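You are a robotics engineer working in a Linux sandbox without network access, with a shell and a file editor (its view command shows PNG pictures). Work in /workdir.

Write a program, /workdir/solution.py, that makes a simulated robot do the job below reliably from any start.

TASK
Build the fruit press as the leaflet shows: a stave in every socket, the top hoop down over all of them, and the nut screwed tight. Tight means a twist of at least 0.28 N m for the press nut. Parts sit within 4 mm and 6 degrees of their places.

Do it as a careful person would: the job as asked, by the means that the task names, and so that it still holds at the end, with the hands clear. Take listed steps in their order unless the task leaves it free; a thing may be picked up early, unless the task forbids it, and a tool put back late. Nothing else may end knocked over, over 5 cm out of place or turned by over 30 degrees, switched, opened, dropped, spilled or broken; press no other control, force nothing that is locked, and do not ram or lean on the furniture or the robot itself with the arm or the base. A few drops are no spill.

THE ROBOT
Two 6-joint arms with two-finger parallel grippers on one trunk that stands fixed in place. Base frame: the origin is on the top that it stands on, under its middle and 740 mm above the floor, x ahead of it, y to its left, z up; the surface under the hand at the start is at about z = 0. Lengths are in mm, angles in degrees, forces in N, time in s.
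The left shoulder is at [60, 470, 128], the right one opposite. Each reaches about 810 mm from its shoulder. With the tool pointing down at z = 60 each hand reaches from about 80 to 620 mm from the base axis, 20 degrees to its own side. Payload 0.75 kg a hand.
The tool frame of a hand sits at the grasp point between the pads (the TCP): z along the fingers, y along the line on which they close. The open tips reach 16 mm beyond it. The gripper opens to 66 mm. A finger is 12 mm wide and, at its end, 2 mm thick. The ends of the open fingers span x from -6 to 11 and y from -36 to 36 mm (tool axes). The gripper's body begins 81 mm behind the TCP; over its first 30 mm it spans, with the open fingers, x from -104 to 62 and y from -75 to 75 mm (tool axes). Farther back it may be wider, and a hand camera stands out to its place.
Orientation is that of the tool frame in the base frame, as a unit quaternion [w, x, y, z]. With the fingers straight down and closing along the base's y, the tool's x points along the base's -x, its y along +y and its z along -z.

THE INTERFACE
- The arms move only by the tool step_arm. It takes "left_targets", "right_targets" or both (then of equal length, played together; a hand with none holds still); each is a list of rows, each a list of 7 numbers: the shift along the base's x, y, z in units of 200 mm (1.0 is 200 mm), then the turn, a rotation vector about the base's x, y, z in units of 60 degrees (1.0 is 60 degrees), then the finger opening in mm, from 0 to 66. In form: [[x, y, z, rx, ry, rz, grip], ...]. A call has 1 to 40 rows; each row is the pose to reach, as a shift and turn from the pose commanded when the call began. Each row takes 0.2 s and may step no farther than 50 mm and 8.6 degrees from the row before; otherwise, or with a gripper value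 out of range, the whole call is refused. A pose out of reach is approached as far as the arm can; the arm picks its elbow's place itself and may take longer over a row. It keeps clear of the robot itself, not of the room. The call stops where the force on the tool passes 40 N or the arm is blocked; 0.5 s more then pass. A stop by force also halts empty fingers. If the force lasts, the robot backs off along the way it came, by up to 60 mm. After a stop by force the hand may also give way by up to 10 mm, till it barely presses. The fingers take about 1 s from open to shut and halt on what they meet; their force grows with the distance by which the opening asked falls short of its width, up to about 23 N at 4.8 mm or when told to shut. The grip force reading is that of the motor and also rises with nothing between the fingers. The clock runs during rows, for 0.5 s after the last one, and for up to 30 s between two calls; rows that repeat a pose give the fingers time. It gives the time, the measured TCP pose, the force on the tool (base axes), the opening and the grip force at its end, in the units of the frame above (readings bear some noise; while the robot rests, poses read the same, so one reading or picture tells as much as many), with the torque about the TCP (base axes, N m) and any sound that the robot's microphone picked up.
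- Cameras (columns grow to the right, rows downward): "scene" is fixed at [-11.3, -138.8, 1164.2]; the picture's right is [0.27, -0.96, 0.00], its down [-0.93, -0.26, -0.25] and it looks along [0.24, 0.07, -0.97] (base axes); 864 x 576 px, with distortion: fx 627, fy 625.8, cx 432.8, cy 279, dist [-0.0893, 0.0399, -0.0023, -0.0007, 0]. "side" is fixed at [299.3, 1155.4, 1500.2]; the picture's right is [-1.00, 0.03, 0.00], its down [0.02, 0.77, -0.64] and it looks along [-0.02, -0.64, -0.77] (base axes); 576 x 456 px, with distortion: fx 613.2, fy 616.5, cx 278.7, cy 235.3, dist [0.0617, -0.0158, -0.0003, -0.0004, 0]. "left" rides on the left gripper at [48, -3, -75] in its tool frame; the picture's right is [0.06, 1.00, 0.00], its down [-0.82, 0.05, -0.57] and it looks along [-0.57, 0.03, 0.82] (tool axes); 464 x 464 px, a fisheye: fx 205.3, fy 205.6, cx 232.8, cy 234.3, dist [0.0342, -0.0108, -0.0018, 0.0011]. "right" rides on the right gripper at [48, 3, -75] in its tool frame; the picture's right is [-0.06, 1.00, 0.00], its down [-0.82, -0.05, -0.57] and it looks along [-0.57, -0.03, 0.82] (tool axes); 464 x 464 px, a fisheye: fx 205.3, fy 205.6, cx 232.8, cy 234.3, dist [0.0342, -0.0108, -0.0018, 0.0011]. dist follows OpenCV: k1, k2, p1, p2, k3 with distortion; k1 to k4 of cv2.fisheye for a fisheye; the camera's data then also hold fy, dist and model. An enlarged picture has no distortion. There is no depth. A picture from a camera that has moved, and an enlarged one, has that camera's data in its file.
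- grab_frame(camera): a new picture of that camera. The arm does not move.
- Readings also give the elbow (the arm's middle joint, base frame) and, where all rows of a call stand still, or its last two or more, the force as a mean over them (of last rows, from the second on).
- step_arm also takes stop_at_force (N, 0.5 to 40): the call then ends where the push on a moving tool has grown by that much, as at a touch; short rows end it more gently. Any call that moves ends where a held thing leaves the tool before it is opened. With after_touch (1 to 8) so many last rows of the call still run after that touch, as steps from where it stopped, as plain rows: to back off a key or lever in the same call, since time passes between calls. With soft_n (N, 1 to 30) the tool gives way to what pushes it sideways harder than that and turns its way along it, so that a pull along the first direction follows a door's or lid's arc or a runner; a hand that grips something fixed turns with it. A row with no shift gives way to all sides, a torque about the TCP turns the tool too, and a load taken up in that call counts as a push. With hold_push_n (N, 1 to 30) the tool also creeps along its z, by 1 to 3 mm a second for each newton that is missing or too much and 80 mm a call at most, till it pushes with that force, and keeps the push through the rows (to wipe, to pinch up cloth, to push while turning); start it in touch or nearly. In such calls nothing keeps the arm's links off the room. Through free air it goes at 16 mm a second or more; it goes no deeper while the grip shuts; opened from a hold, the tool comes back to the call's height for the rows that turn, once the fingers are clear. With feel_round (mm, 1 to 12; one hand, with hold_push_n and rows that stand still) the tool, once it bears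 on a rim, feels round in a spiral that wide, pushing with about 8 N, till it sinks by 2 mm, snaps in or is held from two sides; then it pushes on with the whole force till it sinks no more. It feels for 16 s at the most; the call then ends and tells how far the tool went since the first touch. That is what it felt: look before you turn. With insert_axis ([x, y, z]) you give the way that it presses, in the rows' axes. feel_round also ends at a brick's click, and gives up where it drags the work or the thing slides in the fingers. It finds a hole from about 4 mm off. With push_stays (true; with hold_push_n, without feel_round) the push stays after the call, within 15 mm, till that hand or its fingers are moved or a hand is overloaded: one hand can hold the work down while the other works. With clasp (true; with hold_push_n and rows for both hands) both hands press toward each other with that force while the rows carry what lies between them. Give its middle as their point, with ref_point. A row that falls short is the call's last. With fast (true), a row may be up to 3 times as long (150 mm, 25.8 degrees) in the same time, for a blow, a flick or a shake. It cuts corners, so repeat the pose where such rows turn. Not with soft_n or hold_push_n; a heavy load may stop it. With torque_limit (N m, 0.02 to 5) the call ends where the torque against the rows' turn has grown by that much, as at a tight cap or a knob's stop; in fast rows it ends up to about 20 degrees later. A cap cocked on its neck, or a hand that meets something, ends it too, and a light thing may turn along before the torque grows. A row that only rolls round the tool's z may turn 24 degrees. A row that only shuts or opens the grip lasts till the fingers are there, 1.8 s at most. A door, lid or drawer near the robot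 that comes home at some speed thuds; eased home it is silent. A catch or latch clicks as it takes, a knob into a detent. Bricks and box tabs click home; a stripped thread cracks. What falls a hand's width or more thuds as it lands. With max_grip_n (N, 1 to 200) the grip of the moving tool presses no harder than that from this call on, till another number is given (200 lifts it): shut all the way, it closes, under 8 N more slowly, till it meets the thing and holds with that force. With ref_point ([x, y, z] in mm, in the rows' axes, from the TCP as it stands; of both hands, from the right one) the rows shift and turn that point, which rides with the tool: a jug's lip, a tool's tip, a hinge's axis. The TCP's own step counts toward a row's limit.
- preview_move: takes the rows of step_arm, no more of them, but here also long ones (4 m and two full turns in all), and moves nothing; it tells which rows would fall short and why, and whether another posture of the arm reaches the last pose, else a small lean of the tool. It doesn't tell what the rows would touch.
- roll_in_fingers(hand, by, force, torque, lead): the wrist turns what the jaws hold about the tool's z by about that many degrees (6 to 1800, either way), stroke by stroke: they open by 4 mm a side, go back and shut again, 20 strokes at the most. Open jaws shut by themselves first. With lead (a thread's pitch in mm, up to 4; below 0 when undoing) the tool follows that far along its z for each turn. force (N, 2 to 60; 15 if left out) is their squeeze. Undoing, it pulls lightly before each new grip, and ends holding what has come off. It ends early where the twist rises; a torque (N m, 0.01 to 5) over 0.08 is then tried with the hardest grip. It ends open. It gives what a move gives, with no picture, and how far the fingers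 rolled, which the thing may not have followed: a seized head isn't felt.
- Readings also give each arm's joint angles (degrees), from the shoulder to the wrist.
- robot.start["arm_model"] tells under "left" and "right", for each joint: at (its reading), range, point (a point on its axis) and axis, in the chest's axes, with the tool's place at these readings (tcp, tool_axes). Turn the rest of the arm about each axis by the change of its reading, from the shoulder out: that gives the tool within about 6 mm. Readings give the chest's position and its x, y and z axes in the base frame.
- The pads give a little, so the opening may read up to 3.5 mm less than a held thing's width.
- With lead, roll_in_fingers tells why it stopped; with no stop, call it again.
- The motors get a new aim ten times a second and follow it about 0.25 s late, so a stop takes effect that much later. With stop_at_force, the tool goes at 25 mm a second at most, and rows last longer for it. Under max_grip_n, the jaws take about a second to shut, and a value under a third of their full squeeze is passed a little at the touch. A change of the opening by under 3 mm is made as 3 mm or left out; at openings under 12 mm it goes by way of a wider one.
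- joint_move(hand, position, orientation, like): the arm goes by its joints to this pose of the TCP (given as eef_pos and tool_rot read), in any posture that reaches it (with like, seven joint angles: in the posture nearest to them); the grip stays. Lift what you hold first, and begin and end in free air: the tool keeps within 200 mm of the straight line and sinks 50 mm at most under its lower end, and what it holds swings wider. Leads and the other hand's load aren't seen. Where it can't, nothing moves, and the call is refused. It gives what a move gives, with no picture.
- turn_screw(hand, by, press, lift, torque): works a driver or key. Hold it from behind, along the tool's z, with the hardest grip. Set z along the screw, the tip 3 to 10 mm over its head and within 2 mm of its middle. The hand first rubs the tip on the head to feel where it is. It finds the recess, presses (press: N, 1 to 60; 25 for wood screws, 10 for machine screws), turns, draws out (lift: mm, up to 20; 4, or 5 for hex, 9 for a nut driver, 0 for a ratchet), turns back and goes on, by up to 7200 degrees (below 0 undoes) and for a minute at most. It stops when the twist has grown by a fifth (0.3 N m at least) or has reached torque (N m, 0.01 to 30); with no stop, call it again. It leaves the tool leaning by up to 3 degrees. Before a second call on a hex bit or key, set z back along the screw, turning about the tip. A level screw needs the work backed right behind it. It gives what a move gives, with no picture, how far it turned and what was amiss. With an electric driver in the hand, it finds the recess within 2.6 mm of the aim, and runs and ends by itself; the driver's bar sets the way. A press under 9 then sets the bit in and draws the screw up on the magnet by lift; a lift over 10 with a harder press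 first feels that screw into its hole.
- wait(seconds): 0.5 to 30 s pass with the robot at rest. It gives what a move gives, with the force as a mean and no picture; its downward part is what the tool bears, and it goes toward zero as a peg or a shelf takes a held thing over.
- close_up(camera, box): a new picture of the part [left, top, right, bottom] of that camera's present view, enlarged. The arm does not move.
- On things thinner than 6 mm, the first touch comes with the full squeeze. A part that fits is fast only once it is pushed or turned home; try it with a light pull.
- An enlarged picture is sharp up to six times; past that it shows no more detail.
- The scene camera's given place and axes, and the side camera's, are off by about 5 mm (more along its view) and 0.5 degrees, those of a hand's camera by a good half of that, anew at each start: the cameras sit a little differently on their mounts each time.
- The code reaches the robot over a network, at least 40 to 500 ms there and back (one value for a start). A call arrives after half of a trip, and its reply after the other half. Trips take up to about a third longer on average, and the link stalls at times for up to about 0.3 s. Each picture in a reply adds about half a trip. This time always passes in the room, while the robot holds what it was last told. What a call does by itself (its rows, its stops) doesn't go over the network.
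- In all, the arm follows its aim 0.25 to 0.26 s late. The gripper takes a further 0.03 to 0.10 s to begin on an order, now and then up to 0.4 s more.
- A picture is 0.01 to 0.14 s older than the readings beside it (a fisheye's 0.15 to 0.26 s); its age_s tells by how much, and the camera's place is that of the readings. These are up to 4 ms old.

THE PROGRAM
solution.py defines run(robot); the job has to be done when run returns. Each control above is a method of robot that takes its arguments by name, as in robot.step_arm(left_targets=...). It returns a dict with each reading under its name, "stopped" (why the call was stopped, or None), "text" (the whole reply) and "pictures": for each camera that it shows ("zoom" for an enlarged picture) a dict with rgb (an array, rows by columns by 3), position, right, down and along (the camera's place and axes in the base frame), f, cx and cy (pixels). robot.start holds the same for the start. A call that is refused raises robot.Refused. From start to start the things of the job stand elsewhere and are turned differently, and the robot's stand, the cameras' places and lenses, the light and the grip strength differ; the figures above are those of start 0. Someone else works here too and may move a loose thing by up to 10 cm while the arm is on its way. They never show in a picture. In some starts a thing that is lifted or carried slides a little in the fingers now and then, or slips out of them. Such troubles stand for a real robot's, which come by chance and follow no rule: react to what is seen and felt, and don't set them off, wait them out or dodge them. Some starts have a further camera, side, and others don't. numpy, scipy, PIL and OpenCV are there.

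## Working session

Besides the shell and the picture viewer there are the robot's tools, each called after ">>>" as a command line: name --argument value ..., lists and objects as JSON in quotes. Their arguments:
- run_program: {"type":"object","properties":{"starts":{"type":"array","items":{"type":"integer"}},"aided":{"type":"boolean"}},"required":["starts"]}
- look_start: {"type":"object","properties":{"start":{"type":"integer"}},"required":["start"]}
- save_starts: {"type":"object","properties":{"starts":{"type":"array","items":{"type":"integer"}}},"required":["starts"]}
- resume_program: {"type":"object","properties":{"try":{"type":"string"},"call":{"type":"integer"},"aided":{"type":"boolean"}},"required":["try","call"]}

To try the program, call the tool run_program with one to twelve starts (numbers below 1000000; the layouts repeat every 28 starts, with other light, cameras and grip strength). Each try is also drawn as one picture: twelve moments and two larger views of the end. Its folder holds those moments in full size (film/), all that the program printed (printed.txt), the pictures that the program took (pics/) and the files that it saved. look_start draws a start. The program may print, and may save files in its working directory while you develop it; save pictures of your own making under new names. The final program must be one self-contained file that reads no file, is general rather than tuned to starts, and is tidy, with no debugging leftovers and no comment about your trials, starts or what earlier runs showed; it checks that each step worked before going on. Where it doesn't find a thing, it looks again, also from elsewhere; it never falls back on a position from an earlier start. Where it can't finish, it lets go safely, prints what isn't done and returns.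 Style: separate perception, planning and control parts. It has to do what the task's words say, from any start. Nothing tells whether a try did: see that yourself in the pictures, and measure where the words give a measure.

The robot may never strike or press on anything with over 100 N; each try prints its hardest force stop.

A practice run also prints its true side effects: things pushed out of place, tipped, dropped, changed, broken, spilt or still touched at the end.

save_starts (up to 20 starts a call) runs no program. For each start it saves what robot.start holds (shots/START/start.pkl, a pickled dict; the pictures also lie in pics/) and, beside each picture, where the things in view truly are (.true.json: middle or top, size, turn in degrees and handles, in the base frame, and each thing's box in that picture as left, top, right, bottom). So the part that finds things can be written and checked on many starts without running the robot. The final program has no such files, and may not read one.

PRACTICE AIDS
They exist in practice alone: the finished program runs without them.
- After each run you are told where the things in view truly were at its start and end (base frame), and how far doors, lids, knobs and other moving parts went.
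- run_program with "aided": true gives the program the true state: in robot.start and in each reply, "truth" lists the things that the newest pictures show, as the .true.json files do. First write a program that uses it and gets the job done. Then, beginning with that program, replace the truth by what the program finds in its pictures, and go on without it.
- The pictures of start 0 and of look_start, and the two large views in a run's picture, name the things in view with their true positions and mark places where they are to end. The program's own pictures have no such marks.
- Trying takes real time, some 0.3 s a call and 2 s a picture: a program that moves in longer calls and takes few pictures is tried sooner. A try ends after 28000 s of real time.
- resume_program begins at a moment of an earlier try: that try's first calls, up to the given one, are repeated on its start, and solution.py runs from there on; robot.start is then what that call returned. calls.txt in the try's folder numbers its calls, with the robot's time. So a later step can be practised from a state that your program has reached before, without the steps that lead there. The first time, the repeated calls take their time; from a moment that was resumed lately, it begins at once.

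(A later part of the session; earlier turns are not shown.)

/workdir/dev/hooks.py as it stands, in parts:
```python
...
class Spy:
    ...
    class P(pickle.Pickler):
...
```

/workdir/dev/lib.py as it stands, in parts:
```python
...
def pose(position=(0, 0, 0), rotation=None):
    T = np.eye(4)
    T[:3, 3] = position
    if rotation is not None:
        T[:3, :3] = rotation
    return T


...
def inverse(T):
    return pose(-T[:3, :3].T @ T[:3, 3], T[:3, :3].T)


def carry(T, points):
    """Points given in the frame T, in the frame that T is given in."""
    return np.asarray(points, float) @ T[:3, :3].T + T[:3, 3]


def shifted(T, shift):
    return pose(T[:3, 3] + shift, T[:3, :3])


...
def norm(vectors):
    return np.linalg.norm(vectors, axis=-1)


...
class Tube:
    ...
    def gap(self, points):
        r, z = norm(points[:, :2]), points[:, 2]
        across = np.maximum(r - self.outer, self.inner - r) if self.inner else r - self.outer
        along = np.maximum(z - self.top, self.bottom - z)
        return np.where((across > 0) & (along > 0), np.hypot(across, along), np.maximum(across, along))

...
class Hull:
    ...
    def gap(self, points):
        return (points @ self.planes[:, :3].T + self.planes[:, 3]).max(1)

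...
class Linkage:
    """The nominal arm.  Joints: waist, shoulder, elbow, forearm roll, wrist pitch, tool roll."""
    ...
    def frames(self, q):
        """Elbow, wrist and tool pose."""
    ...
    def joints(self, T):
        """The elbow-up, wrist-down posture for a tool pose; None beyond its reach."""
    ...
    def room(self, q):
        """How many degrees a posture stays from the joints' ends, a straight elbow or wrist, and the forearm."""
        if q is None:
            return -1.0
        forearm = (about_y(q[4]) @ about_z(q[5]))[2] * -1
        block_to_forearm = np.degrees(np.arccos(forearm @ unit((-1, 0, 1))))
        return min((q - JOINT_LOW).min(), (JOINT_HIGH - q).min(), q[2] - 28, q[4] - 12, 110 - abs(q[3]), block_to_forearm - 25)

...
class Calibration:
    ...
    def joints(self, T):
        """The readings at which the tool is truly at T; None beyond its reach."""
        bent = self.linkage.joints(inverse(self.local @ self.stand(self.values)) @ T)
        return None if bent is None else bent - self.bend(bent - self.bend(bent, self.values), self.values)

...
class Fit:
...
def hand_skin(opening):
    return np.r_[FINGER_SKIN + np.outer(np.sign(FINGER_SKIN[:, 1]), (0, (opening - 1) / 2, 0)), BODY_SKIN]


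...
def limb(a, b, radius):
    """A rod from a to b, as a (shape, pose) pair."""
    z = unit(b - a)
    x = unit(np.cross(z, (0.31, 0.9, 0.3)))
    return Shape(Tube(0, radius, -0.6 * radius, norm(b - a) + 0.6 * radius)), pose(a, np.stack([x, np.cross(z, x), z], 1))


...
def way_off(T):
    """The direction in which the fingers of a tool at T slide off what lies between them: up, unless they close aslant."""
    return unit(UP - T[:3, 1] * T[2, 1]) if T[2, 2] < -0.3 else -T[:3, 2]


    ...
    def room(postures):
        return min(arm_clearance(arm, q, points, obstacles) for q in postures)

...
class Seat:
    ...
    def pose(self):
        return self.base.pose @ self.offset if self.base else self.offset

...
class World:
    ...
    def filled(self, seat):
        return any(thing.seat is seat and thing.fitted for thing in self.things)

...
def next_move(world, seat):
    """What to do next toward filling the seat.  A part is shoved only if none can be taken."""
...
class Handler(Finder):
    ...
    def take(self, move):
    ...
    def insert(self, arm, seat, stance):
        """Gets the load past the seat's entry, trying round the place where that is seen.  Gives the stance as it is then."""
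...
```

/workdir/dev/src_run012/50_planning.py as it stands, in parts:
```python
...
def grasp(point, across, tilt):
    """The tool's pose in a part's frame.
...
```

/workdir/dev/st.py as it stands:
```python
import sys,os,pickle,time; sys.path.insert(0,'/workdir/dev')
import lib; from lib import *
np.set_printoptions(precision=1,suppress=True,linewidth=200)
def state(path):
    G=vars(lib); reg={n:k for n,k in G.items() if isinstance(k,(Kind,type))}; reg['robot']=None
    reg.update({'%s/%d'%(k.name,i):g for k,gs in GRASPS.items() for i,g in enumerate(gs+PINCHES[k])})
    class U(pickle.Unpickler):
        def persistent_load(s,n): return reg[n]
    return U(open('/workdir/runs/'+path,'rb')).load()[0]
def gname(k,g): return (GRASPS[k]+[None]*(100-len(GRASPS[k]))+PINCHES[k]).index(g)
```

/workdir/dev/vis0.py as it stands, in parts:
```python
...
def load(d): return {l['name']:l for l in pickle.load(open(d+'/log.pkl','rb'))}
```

View /workdir/runs/021_start29/film.png

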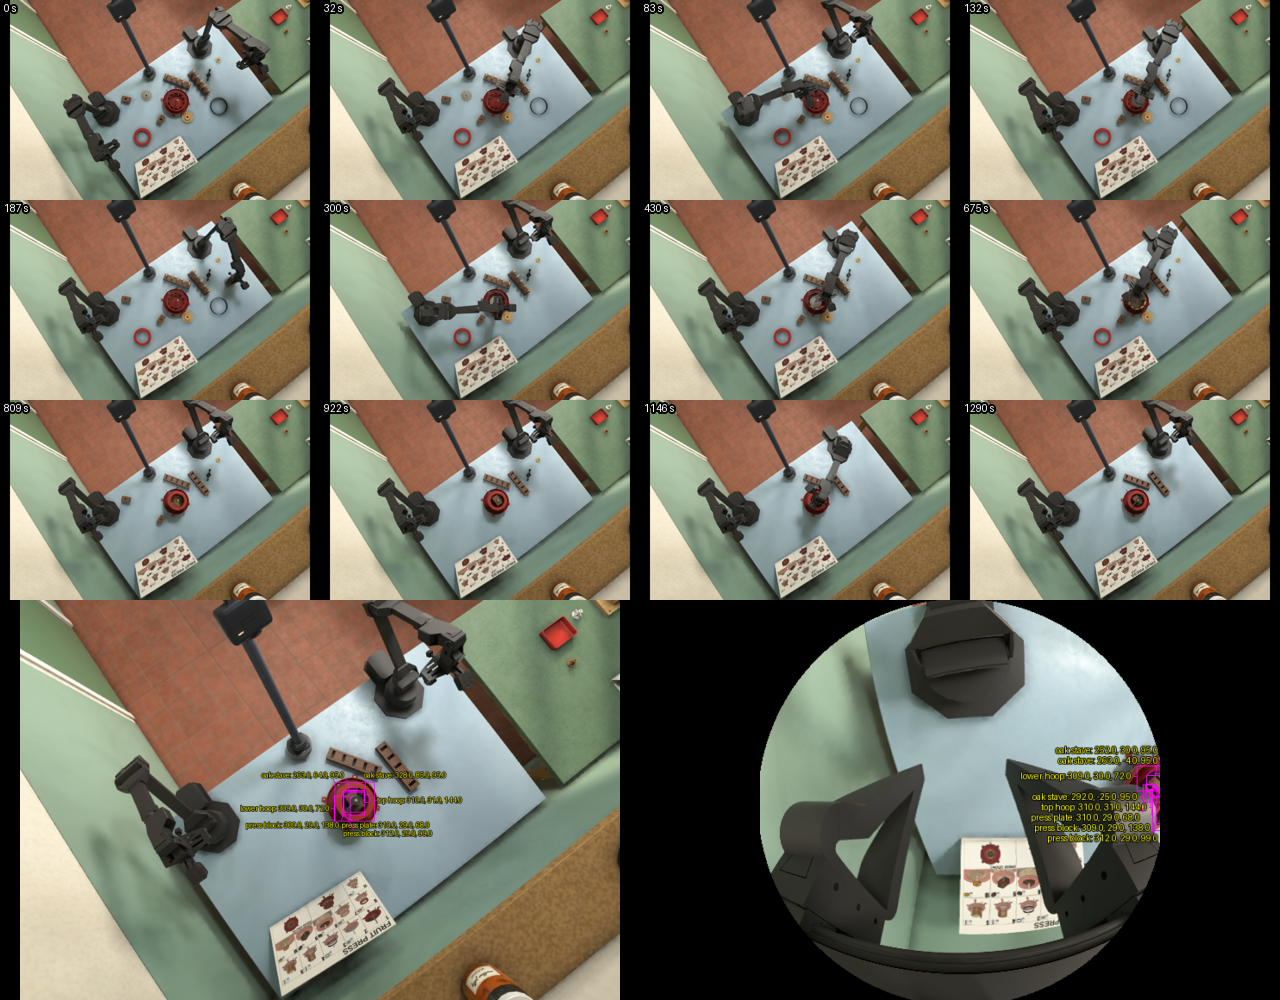

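```bash
cd /workdir && for s in 29 31 32; do echo == $s; grep 'stroke\|see_nut' runs/021_start$s/log.txt | tail -4; done; echo; sed -n 598,640p runs/021_start29/log.txt | cut -c1-200; echo; sed -n 614,630p runs/021_start32/log.txt | cut -c1-200; ls runs/021_start29 | head -50; ls -la --time-style=full-iso runs/021_start*/film.png
```

```text
== 29
  stroke=False l [ -0.2   1.8 221. ] lean 0.1 w40.3 c692 t1255 +5 twist 0.11
  see_nut l [ -0.6   1.5 221.1] lean 0.3 w40.3 c693 t1255 +1 [ 309.9   32.   171.  -110.7]
  stroke=True l [ -2.2  -0.1 216. ] lean 0.5 w40.3 c704 t1281 +11 twist 0.71
  see_nut l [ -2.2  -0.7 215.9] lean 0.4 w40.3 c705 t1281 +1 [310.2  32.  170.  -76.8]
== 31
  stroke=False r [ -1.3  -2.5 220.7] lean 0.1 w42.3 c627 t1434 +5 twist 0.11
  see_nut r [ -1.3  -2.5 220.9] lean 0.2 w42.3 c628 t1434 +1 [263.5 -18.  169.7   9.7]
  stroke=True r [ -1.1  -1.2 213.7] lean 0.4 w42.3 c639 t1462 +11 twist 0.78
  see_nut r [ -0.5  -1.  213.7] lean 0.4 w42.3 c640 t1462 +1 [263.5 -18.1 169.1  86.6]
== 32
  stroke=False r [ -1.3  -0.3 221.9] lean 0.4 w42.0 c658 t1236 +5 twist 0.07
  see_nut r [ -1.7  -0.5 221.8] lean 0.4 w42.0 c659 t1236 +1 [316.1 -20.4 169.6  12.2]
  stroke=True r [ -0.2  -1.1 216.4] lean 0.3 w42.0 c671 t1261 +12 twist 0.78
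  see_nut r [ -0.1  -1.3 216.5] lean 0.3 w42.0 c672 t1261 +1 [315.8 -20.7 169.3 102.1]

  MISFIT press block 0.33 [-0.1 -0.1 -0.7  0.5 -1.3 -2.4]
CHECKPOINT call 520
MOVE press block right grasp 8 cost 9.0 drop 0  from [  61.4 -274.5    0. ] to [ -0.   0. 119.] (0.1s)
  go r [-253.8 -310.7   89.5] lean 39.4 w48.0 c521 t859 +1 
  grip r [-253.7 -311.2   89.1] lean 39.5 w65.9 c522 t860 +1 
    #192 BLOCK 0.95 n186 [ 0.4 -0.2  1.5  4.9  0.1 -0.8]
    ! step_arm None | 0, 0.0, 1.0]] None
SETBACK the right arm was stopped: out of reach c524 close_in/slide/follow/follow/follow
  go r [-163.9 -507.6  276.1] lean 6.7 w65.9 c526 t868 +2 
    #193 EMPTY_RACK 0.94 n340 [ 2.3  0.4 -0.3  1.  -1.7 -1.7]
    #194 EMPTY_RACK 0.88 n319 [ 1.4  0.8  0.1 -0.6 -2.9  1.4]
    #195 BLOCK 0.88 n220 [-0.1  0.3 -1.1 -3.5 -0.4 -2.2]
    #196 NUT 0.96 n284 [ 0.2  0.   0.   0.  -0.1  0.2]
    #197 WASHER 0.98 n165 [ 0.2  0.1  0.   0.1 -0.  -0.7]
CHECKPOINT call 532
MOVE press block right grasp 0 cost 9.2 drop 6  from [  66.3 -274.4   -0.8] to [ -0.   0. 119.] (0.1s)
  go r [-236.6 -299.2   90.3] lean 40.2 w65.9 c533 t874 +1 
  grip r [-233.3 -300.    91. ] lean 40.4 w65.9 c534 t875 +1 
    #198 BLOCK 0.86 n121 [-0.1  0.1 -0.1  4.8  2.9 -0.3]
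  slide r [-230.7 -295.4   60.5] lean 39.7 w65.9 c536 t877 +1 [-0.7 -0.7 -0.9 -1.9 -1.8 -2.3]
  slide r [-232.6 -295.    37.2] lean 39.8 w65.9 c537 t879 +1 [ 0.  -0.2  0.1 -0.  -2.2  1. ]
    #199 BLOCK 0.91 n126 [-0.2 -0.   0.2 -0.   0.9 -0.4]
  trim r [-231.7 -296.4   35.7] lean 39.4 w65.9 c543 t884 +5 [-0.6 -0.1  0.7 -0.9  0.1  0.1]
  grip r [-231.6 -296.7   35.8] lean 39.4 w39.4 c544 t885 +1 
  slide r [-237.  -302.7   30.7] lean 0.3 w39.4 c545 t888 +1 [ 0.3  0.2  0.7 -1.9 -1.  -0. ]
    #200 BLOCK 0.82 n94 [ 0.2  0.1 -0.5  0.2  0.1 -0.1]
  see_load r [-236.8 -302.5   30.6] lean 0.2 w39.4 c546 t888 +1 [ 0.4 -0.6 -0.3  1.  -0.1 -0.7]
  go r [-40.8 -48.4 218.5] lean 0.1 w39.4 c547 t896 +1 
    #201 BLOCK 0.85 n97 [ 0.3  1.1  0.2 -1.6  0.2 -0.3]
  see_load r [-43.  -48.1 218.2] lean 1.0 w39.4 c548 t896 +1 [ 0.6  0.3 -0.5  0.9 -0.1 -1.1]
    #202 other 0.95 n70 [-0.  -0.   0.1 -2.2  1.4  0.2]
  slide r [  2.   -1.9 208.7] lean 0.2 w39.4 c550 t899 +1 [ 0.2  0.   0.2 -2.   1.8 -0.7]
  slide r [ -2.4  -1.2 196.7] lean 0.3 w39.4 c551 t900 +1 [ 0.4 -0.1 -0.3  2.1  0.2  1.9]
  trim r [ -0.1  -1.1 198.7] lean 1.5 w39.4 c556 t905 +5 [-0.2  1.   0.1 -0.1  0.3 -0.2]
  peck=True r [  1.1   1.6 184.6] lean 1.0 w39.4 c557 t907 +7 
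  slide r [  0.5  -1.8 121.5] lean 0.6 w39.4 c558 t910 +1 [ 0.6 -0.2  0.  -0.6  1.5  3.5]
  grip r [-10.3  -2.6 157.9] lean 40.1 w48.3 c559 t910 +1 
  slide r [ -9.7  -2.4 182.8] lean 39.9 w48.3 c560 t912 +1 [-0.1 -0.1  0.1 -0.6  0.5 -0.9]
    #203 BLOCK 0.98 n119 [ 0.1 -0.3  0.2 -1.  -1.4 -1.5]
  MISFIT press block 0.45 [   0.5    0.1 -179.8   -1.    -1.4   -1.5]
CHECKPOINT call 561
MOVE washer left grasp 3 cost 2.3 drop 6  from [241.4 528.7   0. ] to [ -0.   0. 158.] (0.2s)
  go r [-163.5 -505.6  273.4] lean 6.4 w48.3 c562 t922 +1 

  MISFIT washer 0.55 [ 0.2 -0.4 60.  -1.5 -0.2  2.5]
CHECKPOINT call 542
MOVE press nut left grasp 12 cost 4.5 drop 0  from [129.5 314.3   0. ] to [ -0.  -0. 179.] (0.2s)
  go r [-174.8 -457.2  284.6] lean 6.9 w45.9 c543 t908 +1 
  go l [-186.5  335.4   75. ] lean 19.9 w17.9 c544 t914 +1 
  grip l [-186.6  335.4   74.8] lean 19.9 w59.4 c545 t916 +1 
    #192 NUT 0.84 n231 [ 0.8  0.3 -0.2  8.6  3.3  6. ]
    ! step_arm None | 0, 0.0, 1.0]] None
SETBACK the left arm was stopped: out of reach c547 close_in/slide/follow/follow/follow
  go l [-170.   482.   285.9] lean 4.4 w59.4 c549 t926 +2 
    #193 EMPTY_RACK 0.92 n350 [ -1.1   1.2   0.4 -15.   -2.9   7.4]
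    #194 EMPTY_RACK 0.89 n337 [ -0.7   1.1  -0.1 -14.1  -5.2   8.3]
    #195 NUT 0.97 n291 [ -0.6  -0.7   0.1  -8.   -2.7 -13.5]
CHECKPOINT call 553
MOVE press nut left grasp 5 cost 4.6 drop 0  from [138.  317.5   6. ] to [ -0.  -0. 179.] (0.2s)
  go l [-186.5  333.7   79.7] lean 19.9 w59.4 c554 t935 +1 
  grip l [-190.1  333.6   79.1] lean 19.5 w59.4 c555 t936 +1 
calls.txt
film
film.png
log.pkl
log.txt
moves.pkl
pics
printed.txt
solution.py
state_129.pkl
state_151.pkl
state_179.pkl
state_205.pkl
state_229.pkl
state_256.pkl
state_290.pkl
state_316.pkl
state_340.pkl
state_364.pkl
state_386.pkl
state_40.pkl
state_442.pkl
state_467.pkl
state_493.pkl
state_520.pkl
state_532.pkl
state_561.pkl
state_583.pkl
state_617.pkl
state_94.pkl
-rw-r--r-- 1 agent agent 1465488 1970-01-01 00:00:00.000000000 +0000 runs/021_start29/film.png
-rw-r--r-- 1 agent agent 1481276 1970-01-01 00:00:00.000000000 +0000 runs/021_start31/film.png
-rw-r--r-- 1 agent agent 1360754 1970-01-01 00:00:00.000000000 +0000 runs/021_start32/film.png
```

```bash
cd /workdir && grep -n '^52[2-5]\b\|^ *52[2-5][ :.]' runs/021_start29/calls.txt | cut -c1-600; grep -n '^ *54[5-8][ :.]' runs/021_start32/calls.txt | cut -c1-600; sed -n 89,176p runs/021_start29/log.txt | cut -c1-170
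```

```text
522:522 859.9 s step_arm
523:523 860.0 s close_up
524:524 861.5 s step_arm
525:525 866.9 s step_arm
545:545 916.0 s step_arm
546:546 916.1 s close_up
547:547 917.5 s step_arm
548:548 924.6 s step_arm
MOVE strainer disc left grasp 4 cost 4.8 drop 12  from [ 132.9 -128.3    0. ] to [-0.  0. 40.] (2.3s)
  go r [-175.6 -505.7  281.2] lean 5.1 w65.9 c41 t93 +1 
  go l [-183.9 -157.9   71.5] lean 30.0 w65.9 c43 t104 +2 
  grip l [-184.2 -157.5   71.3] lean 29.9 w56.0 c44 t104 +1 
    #60 STRAINER 0.92 n315 [ 0.1  0.1 -0.  -0.6  4.4  2. ]
  slide l [-181.7 -154.4   45.8] lean 29.7 w56.0 c46 t106 +1 [-0.2 -0.   0.3  3.4  0.8 -0. ]
  slide l [-180.9 -152.    25.2] lean 29.8 w56.0 c47 t108 +1 [-0.1  0.   0.4  2.6 -1.4  0.6]
    #61 STRAINER 0.89 n257 [-0.1  0.   0.  -0.6 -0.4  0.2]
  trim l [-178.7 -153.9   25.1] lean 30.5 w56.0 c49 t109 +1 [ 0.5  0.2 -0.2 -0.2  0.2 -1.2]
  grip l [-179.1 -153.8   24.7] lean 30.4 w25.6 c50 t110 +1 
  slide l [-177.7 -156.6   34. ] lean 0.2 w25.6 c51 t112 +1 [ 0.1  0.2 -0.3 -1.4  0.4 -0.2]
    #62 STRAINER 0.92 n218 [-0.3 -0.  -0.   0.2 -0.3  0.8]
  see_load l [-177.5 -157.    34.7] lean 0.3 w25.6 c52 t112 +1 [ 0.1 -0.5  0.3  0.3 -0.3  0.7]
  go l [ -3.7 -46.5 217.4] lean 0.2 w25.6 c53 t117 +1 
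    #63 STRAINER 0.93 n221 [-0.3  0.1  0.  -0.1 -0.2  0.3]
  see_load l [ -3.8 -46.8 217.6] lean 0.5 w25.6 c54 t117 +1 [ 0.2 -0.4  0.4  0.2 -0.3  0.7]
    #64 PRESS 0.91 n422 [ 0.1  0.3  0.1 -0.3  2.7 -0. ]
  slide l [  0.1   0.2 205.6] lean 0.4 w25.6 c56 t120 +1 [-0.4 -0.1  0.2 -0.1 -0.2  2.4]
  slide l [  0.1   0.7 196.8] lean 0.5 w25.6 c57 t121 +1 [-0.2 -0.1 -0.1 -0.6  0.   1.7]
  trim l [ -1.    1.  197.9] lean 0.8 w25.6 c62 t126 +5 [ 0.2 -0.2 -0.2  0.5 -0.3  0.6]
  peck=False l [ -0.1  -0.9 191.7] lean 0.5 w25.6 c63 t128 +7 
  slide l [  0.6  -1.3 203.1] lean 0.7 w25.6 c64 t129 +1 [ 0.3  0.  -0.1 -0.7  0.3 -1.4]
    #65 STRAINER 0.92 n218 [ 0.5  0.3  0.  -0.2 -0.2  0.2]
  see_load l [  0.3  -1.4 203.3] lean 0.4 w25.6 c65 t129 +1 [ 0.1 -1.2  0.5  0.2 -0.2  0.6]
  slide l [  1.    0.5 197.4] lean 0.5 w25.6 c66 t131 +1 [-0.3 -0.  -0.  -0.1  0.3  1.1]
  trim l [  1.    0.5 197.4] lean 0.5 w25.6 c66 t131 +0 [-0.3 -0.  -0.  -0.1  0.2  1.1]
  peck=False l [  1.   -1.5 191.4] lean 0.3 w25.6 c67 t132 +2 
  slide l [  3.1  -0.8 202.5] lean 0.6 w25.6 c68 t134 +1 [ 0.3  0.2  0.  -2.1 -0.7 -1. ]
    #66 STRAINER 0.92 n221 [ 3.4  2.3 -0.  -0.  -0.1  0.3]
  see_load l [  2.7  -0.2 202.8] lean 3.5 w25.6 c69 t134 +1 [ 0.3 -5.4  0.5  0.4 -0.2  0.4]
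  slide l [  0.4   2.9 197.8] lean 0.6 w25.6 c70 t135 +1 [-0.1 -0.1 -0.3 -1.6 -1.1  0.7]
  trim l [ -1.    1.8 198.6] lean 1.1 w25.6 c73 t138 +3 [ 0.2  0.4  0.4 -0.1 -0.  -0.2]
  peck=False l [ -0.1  -0.6 190. ] lean 0.6 w25.6 c74 t140 +5 
  slide l [  1.6  -3.1 201.9] lean 0.8 w25.6 c75 t142 +1 [ 0.4  0.1 -0.1 -1.7  2.4 -1.9]
    #67 STRAINER 0.98 n223 [3.3 1.8 0.  0.  0.  0.4]
  see_load l [  1.3  -2.5 202.4] lean 3.0 w25.6 c76 t142 +1 [ 0.1 -9.3  0.6  0.6 -0.1  0.2]
SETBACK the strainer disc has slid in the fingers c76 persist/advance/leave/insert/stance_as_held
  grip l [  1.4  -2.7 202.8] lean 3.0 w25.6 c77 t143 +1 
  go l [130.7 450.1  23.8] lean 0.3 w25.6 c78 t153 +1 
  slide l [130.2 448.7   1.5] lean 0.4 w25.6 c79 t155 +1 [-0.   0.4 -0.5 -1.  -0.7 -4.5]
  grip l [130.9 452.   23.1] lean 39.5 w35.5 c80 t156 +1 
  slide l [134.6 452.5  48.8] lean 39.6 w35.5 c81 t158 +1 [ 0.   0.6  0.1 -4.1 -0.6 -1.7]
    #68 STRAINER 0.98 n317 [ 0.6  0.3  0.   0.6 -0.1  1.5]
  go l [-172.   440.1  279.3] lean 4.3 w35.5 c83 t165 +1 
    #69 EMPTY_RACK 0.92 n167 [ 2.6  0.1 -0.  -0.1  1.6 -0.3]
    #70 EMPTY_RACK 0.93 n187 [ 1.4  0.9  0.  -0.1  0.1  2.8]
    #71 TOP_HOOP 0.96 n382 [ 0.5  0.2 -0.   0.   0.1  0.8]
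    #72 LOWER_HOOP 0.99 n521 [0.1 0.2 0.  0.  0.1 0.4]
    #73 PLATE 0.95 n401 [ 0.2  0.1  0.  -0.  -0.  -1.5]
    #74 STRAINER 0.93 n350 [-0.4  0.   0.   1.  -1.7 -2.8]
    #75 BLOCK 0.94 n237 [-0.  -0.6  0.  -0.  -0.1 -3.8]
    #76 BLOCK 0.93 n232 [ 0.3  0.1  0.4  1.3 -0.3 -3.7]
    #77 NUT 0.95 n282 [ 0.2  0.1  0.   0.  -0.1  0.2]
    #78 WASHER 0.98 n166 [ 0.2  0.1  0.   0.1  0.1 -0.8]
CHECKPOINT call 94
MOVE strainer disc left grasp 2 cost 4.4 drop 66  from [440.6 479.9   1.5] to [-0.  0. 40.] (3.3s)
  go l [130.  447.7  72.7] lean 9.8 w35.5 c95 t177 +1 
  grip l [129.8 447.6  72. ] lean 9.7 w55.7 c96 t178 +1 
    #79 STRAINER 0.85 n294 [-0.1 -0.5 -0.   0.1 -0.6  0.9]
  slide l [129.2 445.1  47.8] lean 10.1 w55.7 c98 t179 +1 [-0.1 -0.1 -0.1  2.   1.7 -1.5]
  slide l [131.4 444.7  24.6] lean 10.0 w55.7 c99 t181 +1 [ 0.  -0.2 -0.4 -0.2  2.4  1.8]
    #80 STRAINER 0.85 n252 [-0.1  0.  -0.   0.4 -0.7  0.8]
  trim l [132.3 446.7  26.2] lean 10.6 w55.7 c102 t183 +2 [-0.1  0.4 -0.2 -0.8 -0.3 -1. ]
  grip l [132.8 446.9  26.4] lean 10.8 w25.6 c103 t185 +1 
  slide l [132.2 446.1  34.3] lean 0.4 w25.6 c104 t187 +1 [ 0.3 -0.   0.  -1.4  0.8  1.1]
    #81 STRAINER 0.84 n206 [ 0.1  0.1 -0.  -0.4  0.1  0.2]
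  see_load l [131.8 446.2  34.5] lean 0.3 w25.6 c105 t187 +1 [ 0.1 -0.7  0.2  0.9 -0.2  1.2]
  go l [ 28.2 -45.  216.6] lean 4.0 w25.6 c106 t194 +1 
    #82 STRAINER 0.84 n206 [-0.2 -0.  -0.   0.1 -0.3 -0. ]
  see_load l [ 28.2 -45.4 216.6] lean 4.2 w25.6 c107 t194 +1 [ 0.1 -0.7  0.3  0.9 -0.2  1.2]
    #83 PRESS 0.91 n459 [-0.3 -0.3  0.1 -0.1 -0.8 -0.1]
  slide l [  1.4   0.1 205.8] lean 0.1 w25.6 c109 t196 +1 [-0.1  0.1 -0.  -1.4 -0.1  2.2]
  slide l [ -0.4  -0.  198.4] lean 0.1 w25.6 c110 t198 +1 [-0.5 -0.3  0.  -0.1  0.8  0.1]
  trim l [ -0.1  -0.  196. ] lean 0.6 w25.6 c115 t202 +5 [-0.3  0.1 -0.  -0.3  0.7  2.5]
  peck=False l [ -0.1  -0.8 191.9] lean 0.2 w25.6 c116 t204 +7 
  slide l [  1.5  -2.9 204.2] lean 0.8 w25.6 c117 t206 +1 [ 0.6  0.4 -0.1 -1.5  2.  -2.2]
    #84 STRAINER 0.85 n207 [ 0.4  0.1 -0.   0.2 -0.2 -0. ]
  see_load l [  1.6  -3.1 204.1] lean 0.5 w25.6 c118 t206 +1 [-0.  -1.3  0.3  0.9 -0.1  1. ]
  slide l [  0.1  -2.1 201. ] lean 1.1 w25.6 c119 t207 +1 [ 0.3  0.2  0.3  0.8  2.7 -2.5]
  trim l [  0.    1.2 199. ] lean 0.3 w25.6 c124 t212 +5 [-0.5 -0.1  0.   0.9 -0.5 -0.5]
  peck=True l [  0.8   0.3 181.7] lean 1.6 w25.6 c125 t214 +7 
  slide l [ -0.5   1.1 108.1] lean 0.3 w25.6 c126 t217 +1 [ 0.  -0.3  0.1  0.4 -1.1 -2.1]
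  grip l [  2.6  -3.8 134.8] lean 12.0 w35.5 c127 t218 +1 
  slide l [  5.4  -8.4 169.2] lean 13.9 w35.5 c128 t220 +1 [  1.6   0.8  -0.   -2.9   4.9 -10.3]
    #85 STRAINER 0.92 n252 [ 0.3 -0.  -0.   0.3  1.6  3.3]
  MISFIT strainer disc 0.73 [  0.2   0.1 -60.    0.3   1.6   3.3]
CHECKPOINT call 129
MOVE lower hoop left grasp 3 cost 5.0 drop 5  from [544.9 292.4   0. ] to [-0.  0. 62.] (2.6s)
```

```bash
cd /workdir && cat > /tmp/m.py <<'EOF'
import sys; sys.path.insert(0,'/workdir/dev')
from st import *
for run,t0 in (('021_start29',859),('021_start32',914)):
    M=pickle.load(open(f'/workdir/runs/{run}/moves.pkl','rb'))
    for m in M:
        if t0-3<m[-1]<t0+30: print(run,m[0],m[1],'goal',m[5],'q',m[6],'u',m[7],m[-1])
b=state('021_start29/state_520.pkl'); w=b.world
for run,st in (('021_start29',520),('021_start32',542)):
    b=state(f'{run}/state_{st}.pkl'); w=b.world
    seat=next(s for step in w.steps for s in step if not w.filled(s)); m=next_move(w,seat)
    T=m.take.pose@m.grasp.tool
    for d in (50,35,22,10,0):
        q=m.arm.calibration.joints(shifted(T,way_off(T)*d)); print(d,q,m.arm.linkage.room(q))
EOF
OMP_NUM_THREADS=1 python3 /tmp/m.py; python3 - <<'EOF'
import pickle
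s=pickle.load(open('/workdir/shots/0/start.pkl','rb'))
print(s['arm_model']['right'])
EOF
```

```text
021_start29 right 37 goal [133.3 -30.5 154.9 -41.9  65.3 114.9] q [133.3 -30.5 155.1 -41.4  64.8 114.3] u [133.3 -30.3 155.3 -42.1  64.8 114.8] 858.9
021_start29 right 20 goal [  0. -55. 120.   0. 110.   0.] q [  2.7 -54.6 120.8  -1.5 109.1   1.9] u [ -0.1 -55.3 119.3   0.  110.1  -0.1] 866.9
021_start29 right 13 goal [ 69.7   1.4 126.9  20.5  88.6  19.8] q [ 68.4   1.  126.8  21.7  89.3  19.6] u [ 68.6   1.2 126.8  21.9  89.   19.6] 874.2
021_start29 right 3 goal [ 69.1   6.  127.9  20.4  83.6  17.8] q [ 68.7   6.  127.4  20.3  84.1  16.3] u [ 69.1   6.1 127.9  20.3  83.5  16.4] 876.9
021_start29 right 4 goal [ 69.1   9.  129.   20.6  79.7  16.5] q [ 69.2   9.5 128.6  20.8  79.7  16.5] u [ 69.3   9.1 129.3  21.1  79.3  16.6] 878.7
021_start29 right 1 goal [ 69.4   9.8 128.6  20.5  79.7  16.5] q [ 69.3   9.8 129.1  20.5  80.1  16.5] u [ 69.6   9.7 129.3  20.4  80.4  16.6] 880.0
021_start29 right 1 goal [ 69.3   9.3 129.1  20.6  79.1  16.5] q [ 69.5   8.9 129.2  20.8  78.9  16.6] u [ 69.6   7.4 129.3  21.   78.7  16.6] 881.0
021_start29 right 1 goal [ 69.1   9.3 129.2  20.8  79.   16.4] q [ 67.7   9.1 129.2  20.8  79.3  16. ] u [ 67.3   9.2 129.3  21.   79.4  15.8] 881.9
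021_start29 right 1 goal [ 69.3   9.1 129.2  20.6  78.9  16.5] q [ 69.6   9.2 129.3  20.7  78.7  16.5] u [ 69.6   9.2 129.3  20.5  78.6  16.6] 882.9
021_start29 right 1 goal [ 69.1   9.2 129.3  20.8  78.9  16.4] q [ 68.7   9.2 129.3  20.9  78.9  16.2] u [ 68.4   9.2 129.3  21.1  79.2  16. ] 883.9
021_start29 right 6 goal [ 68.5   4.4 127.5  20.6  85.1  18.1] q [ 68.1   4.7 127.2  20.5  85.2  18.5] u [ 68.    2.8 126.6  20.4  85.4  18.2] 887.7
021_start32 left 27 goal [-48.  -34.1 155.5 -20.7  54.   90. ] q [-48.2 -34.5 155.5 -20.4  53.9  89.4] u [-47.8 -33.8 155.8 -21.1  53.5  90.5] 914.5
021_start32 left 28 goal [  0. -55. 120.   0. 110.  -0.] q [  6.4 -55.2 120.8  -1.8 109.9   5.8] u [  0.4 -55.3 119.3  -0.1 109.8   0.2] 924.6
021_start32 left 30 goal [-46.  -24.5 148.  -17.6  63.2 119.3] q [-49.4 -24.1 147.9 -17.4  63.2 118.4] u [-49.5 -23.8 148.  -17.6  62.9 118.5] 935.0
021_start32 left 3 goal [-46.2 -19.6 151.3 -19.3  55.5 122.7] q [-47.7 -19.5 151.1 -18.9  55.6 122.1] u [-47.6 -19.3 151.3 -19.4  55.2 122.5] 937.8
021_start32 left 3 goal [-46.2 -15.5 153.2 -21.   49.9 125.7] q [-47.5 -15.8 152.9 -20.6  50.3 124.8] u [-46.9 -15.2 153.4 -21.4  49.6 125.7] 939.4
021_start32 left 1 goal [-46.3 -14.9 152.8 -20.8  50.2 125.2] q [-47.5 -15.7 152.9 -20.6  50.3 124.8] u [-46.6 -14.6 153.4 -21.3  49.6 125.5] 940.9
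021_start32 left 1 goal [-46.3 -15.1 152.9 -20.9  50.  125.3] q [-47.4 -15.6 153.  -20.6  50.3 124.8] u [-46.2 -14.5 153.4 -21.4  49.5 125.7] 941.9
021_start32 left 1 goal [-46.3 -15.2 153.  -20.9  49.9 125.3] q [-47.4 -15.6 153.  -20.6  50.3 124.8] u [-45.9 -14.4 153.4 -21.6  49.3 125.9] 942.9
021_start32 left 1 goal [-46.3 -15.2 153.  -20.9  49.9 125.3] q [-47.4 -15.6 153.  -20.6  50.3 124.8] u [-45.7 -14.3 153.4 -21.7  49.1 126. ] 943.9
50 [133.3 -30.5 154.9 -41.9  65.3 114.9] 23.103263707792507
35 [133.3 -27.6 156.7 -43.5  62.  118.6] 21.262653390113115
22 [133.4 -24.7 158.2 -45.3  59.1 122.3] 19.798463995951153
10 [133.4 -21.7 159.4 -47.3  56.4 126. ] 18.567217741146123
0 [133.5 -19.  160.4 -49.2  54.1 129.4] 17.63799684230304
50 [-48.  -34.1 155.5 -20.7  54.   90. ] 22.54008920628044
35 [-48.  -31.3 157.4 -22.1  49.7  92.5] 20.601471411997863
22 [-48.  -28.5 158.9 -23.8  45.8  95. ] 19.05008211761279
10 [-48.  -25.6 160.3 -25.7  42.1  97.7] 17.737394806968013
0 [-48.  -22.9 161.3 -27.7  38.9 100.4] 16.74043592470656
{'at': [0.03, -19.24, 0.0, 90.82, 0.0, 108.91, 0.07], 'range': [[-175.0, 175.0], [-104.0, 70.0], [0.0, 0.0], [2.0, 178.0], [-175.0, 175.0], [-105.0, 126.0], [-175.0, 175.0]], 'point': [[60.0, -470.0, -48.0], [60.0, -470.0, 0.0], [60.0, -470.0, 0.0], [17.4, -470.0, 302.9], [207.1, -469.9, 366.1], [302.0, -469.9, 397.7], [301.1, -469.9, 293.0]], 'axis': [[0.0, 0.0, 1.0], [-0.0005, 1.0, 0.0], [0.0, 0.0, 0.0], [-0.0005, 1.0, 0.0], [0.9487, 0.0004, 0.316], [-0.0005, 1.0, 0.0], [-0.0085, 0.0, -1.0]], 'slides': [False, False, False, False, False, False, False], 'tcp': [300.4, -469.9, 198.0], 'tool_axes': [[-1.0, 0.0016, 0.0077], [0.0016, 1.0, 0.0], [-0.0077, 0.0, -1.0]]}
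```

```bash
cd /workdir && cat > /tmp/m.py <<'EOF'
import glob,pickle,numpy as np
np.set_printoptions(precision=1,suppress=True,linewidth=200)
rows=[]
for f in sorted(glob.glob('/workdir/runs/*/moves.pkl')):
    for m in pickle.load(open(f,'rb')):
        if m[6][2]>150: print(f[14:26],m[0],m[6],m[7])
EOF
python3 /tmp/m.py | head -50; cat dev/tplan.py
```

```text
012_start0/m right [ 52.  -30.9 152.9  -9.7  40.   31.1] [ 51.4 -32.1 153.3  -9.6  39.5  30.4]
012_start0/m right [ 53.3 -26.5 156.1 -12.8  33.   35.4] [ 53.2 -26.4 156.5 -13.   32.3  35.3]
012_start0/m right [ 52.8 -22.3 158.4 -15.5  26.6  38.4] [ 52.6 -21.9 158.7 -16.2  25.8  39. ]
012_start0/m right [ 53.2 -21.6 158.6 -16.9  25.6  39.7] [ 53.  -21.5 158.7 -16.4  25.   39.1]
012_start0/m right [ 53.6 -28.2 155.  -12.7  35.4  34.7] [ 52.9 -29.8 154.3 -11.8  35.6  33.3]
016_start9/m right [ 11.2 -22.8 151.2  -0.3  52.2  16.2] [ 11.3 -23.3 151.4  -0.5  52.   16.5]
021_start29/ right [133.3 -30.5 155.1 -41.4  64.8 114.3] [133.3 -30.3 155.3 -42.1  64.8 114.8]
021_start29/ left [ 17.1 -29.4 151.9  -0.7  48.    3.1] [ 18.3 -29.3 152.   -1.6  47.6   5.1]
021_start29/ left [ 20.  -26.7 154.7  -0.6  41.8   6.3] [ 20.3 -26.1 154.7  -1.   41.3   6.7]
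021_start29/ left [ 18.7 -22.  156.7  -0.7  35.3   4.5] [ 19.4 -21.6 156.8  -1.4  34.8   5.7]
021_start29/ left [ 18.7 -21.4 156.8  -0.3  34.6   5. ] [ 19.  -21.1 156.8  -0.5  34.3   5.7]
021_start29/ left [ 19.4 -27.1 153.1  -0.3  44.7   5.3] [ 19.9 -28.7 152.6  -0.6  44.7   6. ]
021_start31/ right [ 93.1 -43.  152.4  -3.4  60.9  -2.1] [ 92.5 -42.6 152.6  -3.   60.5  -2.8]
021_start31/ right [ 90.4 -40.2 156.5  -2.2  54.   -5.8] [ 89.6 -39.7 156.8  -2.   53.1  -6.6]
021_start31/ right [ 89.7 -36.5 159.8  -1.7  46.7  -6.6] [ 89.4 -36.2 160.   -1.9  46.6  -6.8]
021_start31/ right [ 89.5 -41.6 154.7  -1.7  57.2  -7.2] [ 89.4 -42.4 154.1  -1.8  57.   -7.1]
021_start32/ right [ 65.2 -24.2 152.2   0.3  40.8  22.4] [ 65.1 -24.  152.4   0.3  40.2  22.5]
021_start32/ right [ 64.8 -23.8 152.3   0.4  40.4  22.1] [ 65.  -23.5 152.4   0.3  39.6  22.3]
021_start32/ left [-48.2 -34.5 155.5 -20.4  53.9  89.4] [-47.8 -33.8 155.8 -21.1  53.5  90.5]
021_start32/ left [-47.7 -19.5 151.1 -18.9  55.6 122.1] [-47.6 -19.3 151.3 -19.4  55.2 122.5]
021_start32/ left [-47.5 -15.8 152.9 -20.6  50.3 124.8] [-46.9 -15.2 153.4 -21.4  49.6 125.7]
021_start32/ left [-47.5 -15.7 152.9 -20.6  50.3 124.8] [-46.6 -14.6 153.4 -21.3  49.6 125.5]
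021_start32/ left [-47.4 -15.6 153.  -20.6  50.3 124.8] [-46.2 -14.5 153.4 -21.4  49.5 125.7]
021_start32/ left [-47.4 -15.6 153.  -20.6  50.3 124.8] [-45.9 -14.4 153.4 -21.6  49.3 125.9]
021_start32/ left [-47.4 -15.6 153.  -20.6  50.3 124.8] [-45.7 -14.3 153.4 -21.7  49.1 126. ]
021_start32/ left [-47.4 -15.6 153.1 -20.6  50.2 124.8] [-45.4 -14.3 153.4 -21.8  49.  126.1]
from fitgeo import *; import pickle,json,glob,time
OUT={**pickle.load(open('/tmp/find_0.pkl','rb'))[2],**pickle.load(open('/tmp/find_14.pkl','rb'))[2]}
class FA:
    def __init__(s,hand,y,rng=None):
        s.hand=hand; s.linkage=Linkage([60,y,128]); s.calibration=Calibration(s.linkage,np.eye(4))
        if rng is not None: s.calibration.values[:6]+=rng.normal(size=6)*1.7
def mkworld(s,rng=None):
    tr=json.load(open(glob.glob('/workdir/shots/%d/pics/*scene*.true.json'%(s%28))[0]))['things']; s%=28
    w=World([FA('left',470,rng),FA('right',-470,rng)]); st=[t for t in tr if t['name']=='oak stave']; rk=[st[2],st[7]]
    for th in list(w.things):
        k=th.kind; m=[t for t in tr if t['name']==k.name]
        if k is RACK: t=rk.pop()
        elif m: t=m[0]; tr.remove(t)
        else:
            T=flat(OUT[s,k.name][0][1]); w.place(th,upright(*T[:2,3]) if k is PRESS else T); continue
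        w.place(th,upright(*t['centre'][:2],0,t['yaw']))
    return w
def tilt(g): G=g.tool; return '%s%d'%('w' if g.width==28 and g.gape<50 else '',round(np.sign(-G[2,0])*np.degrees(np.arccos(-G[2,2]))))
def do(w,seat):
    line=''
    for k in range(4):
        try: m=next_move(w,seat)
        except Setback as e: return line+' FAIL'
        if isinstance(m,Shove): line+=' SHOVE %s %s:%.0f'%(m.arm.hand[0],m.shift.round(),m.cost); m.thing.pose=shifted(m.thing.pose,m.shift-12*unit(m.shift)); continue
        if isinstance(m,Swap): return line+' SWAP'
        line+=' %s%s:%.0f'%(m.arm.hand[0].upper(),tilt(m.grasp),m.cost)+('d%d'%m.leave.drop if m.leave.drop else ''); m.thing.pose=m.leave.pose; m.thing.seat=m.seat
        if m.seat is seat: m.thing.fitted=True; return line
    return line+' LOOP'
if __name__=='__main__':
  for s in map(int,sys.argv[1:]):
    w=mkworld(s,np.random.default_rng(s) if s>=28 else None); line='%2d'%s; t0=time.time()
    for step in w.steps:
        line+=' |'+step[0].kind.name.split()[-1][:2]; left=list(step)
        while left:
            seat=hardest(w,left); left.remove(seat); line+=do(w,seat)+(',' if left else '')
    print(line,'%.0fs'%(time.time()-t0),flush=True)
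```

```bash
cd /workdir && cat > /tmp/m.py <<'EOF'
import sys,glob; sys.path.insert(0,'/workdir/dev')
from st import *
L=Linkage([0,0,128.]); pts=hand_skin(60)
def gaps(q):
    e,w,T=L.frames(q); P=carry(T,pts)
    r=norm(P[:,:2]); 
    up=limb(L.shoulder,e,1); gu=up[0].gap(carry(inverse(up[1]),P))
    ax=np.hypot(r,np.maximum(P[:,2]-128,0))
    return ax.min(),pts[ax.argmin()],gu.min(),pts[gu.argmin()],norm(w-L.shoulder)
for q in ([133.3,-30.5,154.9,-41.9,65.3,114.9],[133.4,-24.7,158.2,-45.3,59.1,122.3],[-48.,-34.1,155.5,-20.7,54.,90.],[-48.,-28.5,158.9,-23.8,45.8,95.]):
    print('F',q,*gaps(np.array(q)))
R=[]
for f in sorted(glob.glob('/workdir/runs/*/moves.pkl')):
    for m in pickle.load(open(f,'rb')):
        if m[6][2]>140: R.append((gaps(m[7]),m[7],f[14:26]))
for g,q,f in sorted(R,key=lambda r:r[0][0])[:12]: print('ok',f,q,*g)
print()
for g,q,f in sorted(R,key=lambda r:r[0][2])[:8]: print('ok',f,q,*g)
EOF
OMP_NUM_THREADS=1 python3 /tmp/m.py
```

```text
F [133.3, -30.5, 154.9, -41.9, 65.3, 114.9] 82.8729715183098 [ 21. -77. -94.] 81.87128043406378 [ 21. -77. -94.] 189.39058951497276
F [133.4, -24.7, 158.2, -45.3, 59.1, 122.3] 78.62939564922361 [ 18.2 -77.  -99. ] 77.534607860919 [ 18.2 -77.  -99. ] 172.74777347695127
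F [-48.0, -34.1, 155.5, -20.7, 54.0, 90.0] 76.21071995195697 [ 21. -77. -94.] 75.12345796711364 [ 21. -77. -94.] 186.3757708980619
F [-48.0, -28.5, 158.9, -23.8, 45.8, 95.0] 74.95256590841107 [ 21. -77. -94.] 74.53464975085613 [ 18.2 -77.  -99. ] 169.19884403781782
ok 021_start31/ [ 89.4 -36.2 160.   -1.9  46.6  -6.8] 71.76619928396792 [ 67.  11. -92.] 70.90923282846643 [ 67.  11. -92.] 163.85880451478272
ok 021_start31/ [ 89.6 -39.7 156.8  -2.   53.1  -6.6] 74.37932740375578 [ 67.  11. -92.] 73.24831995630981 [ 67.  11. -92.] 179.7163203573486
ok 021_start32/ [-47.8 -33.8 155.8 -21.1  53.5  90.5] 75.48512108803811 [ 21. -77. -94.] 74.38957443298713 [ 21. -77. -94.] 184.69106843062696
ok 021_start31/ [ 89.4 -42.4 154.1  -1.8  57.   -7.1] 79.85939930874939 [ 67.   11.  -76.7] 78.71577291553535 [ 67.   11.  -73.6] 193.16824420986563
ok 021_start31/ [ 92.5 -42.6 152.6  -3.   60.5  -2.8] 80.30312407319522 [ 67.  11. -69.] 79.16763323954586 [ 67.  11. -69.] 200.95161553597032
ok 021_start29/ [133.3 -30.3 155.3 -42.1  64.8 114.8] 82.03227870110359 [ 21. -77. -94.] 81.02124059450193 [ 21. -77. -94.] 187.43426317763937
ok 021_start32/ [-46.6 -14.6 153.4 -21.3  49.6 125.5] 91.73695262765119 [-21. -77. -74.] 92.02834791533105 [-21. -77. -99.] 197.1527084737365
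ok 021_start32/ [-46.2 -14.5 153.4 -21.4  49.5 125.7] 91.98876439726688 [-21. -77. -74.] 92.283915459603 [-21. -77. -99.] 197.1527084737365
ok 021_start32/ [-46.9 -15.2 153.4 -21.4  49.6 125.7] 92.13294056697193 [-21. -77. -74.] 92.04754872966792 [-21. -77. -99.] 197.1527084737365
ok 021_start32/ [-45.9 -14.4 153.4 -21.6  49.3 125.9] 92.33728348067486 [-21. -77. -74.] 92.62431001042346 [-21. -77. -99.] 197.1527084737365
ok 021_start32/ [-45.7 -14.3 153.4 -21.7  49.1 126. ] 92.68123331246382 [-21. -77. -74.] 92.9490666944561 [-21. -77. -99.] 197.1527084737365
ok 021_start32/ [-45.4 -14.3 153.4 -21.8  49.  126.1] 92.94290640817125 [-21. -77. -74.] 93.20860981363532 [-21. -77. -99.] 197.15270847373654

ok 021_start31/ [ 89.4 -36.2 160.   -1.9  46.6  -6.8] 71.76619928396792 [ 67.  11. -92.] 70.90923282846643 [ 67.  11. -92.] 163.85880451478272
ok 021_start31/ [ 89.6 -39.7 156.8  -2.   53.1  -6.6] 74.37932740375578 [ 67.  11. -92.] 73.24831995630981 [ 67.  11. -92.] 179.7163203573486
ok 021_start32/ [-47.8 -33.8 155.8 -21.1  53.5  90.5] 75.48512108803811 [ 21. -77. -94.] 74.38957443298713 [ 21. -77. -94.] 184.69106843062696
ok 021_start31/ [ 89.4 -42.4 154.1  -1.8  57.   -7.1] 79.85939930874939 [ 67.   11.  -76.7] 78.71577291553535 [ 67.   11.  -73.6] 193.16824420986563
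ok 021_start31/ [ 92.5 -42.6 152.6  -3.   60.5  -2.8] 80.30312407319522 [ 67.  11. -69.] 79.16763323954586 [ 67.  11. -69.] 200.95161553597032
ok 021_start29/ [133.3 -30.3 155.3 -42.1  64.8 114.8] 82.03227870110359 [ 21. -77. -94.] 81.02124059450193 [ 21. -77. -94.] 187.43426317763937
ok 021_start32/ [-46.6 -14.6 153.4 -21.3  49.6 125.5] 91.73695262765119 [-21. -77. -74.] 92.02834791533105 [-21. -77. -99.] 197.1527084737365
ok 021_start32/ [-46.9 -15.2 153.4 -21.4  49.6 125.7] 92.13294056697193 [-21. -77. -74.] 92.04754872966792 [-21. -77. -99.] 197.1527084737365
```

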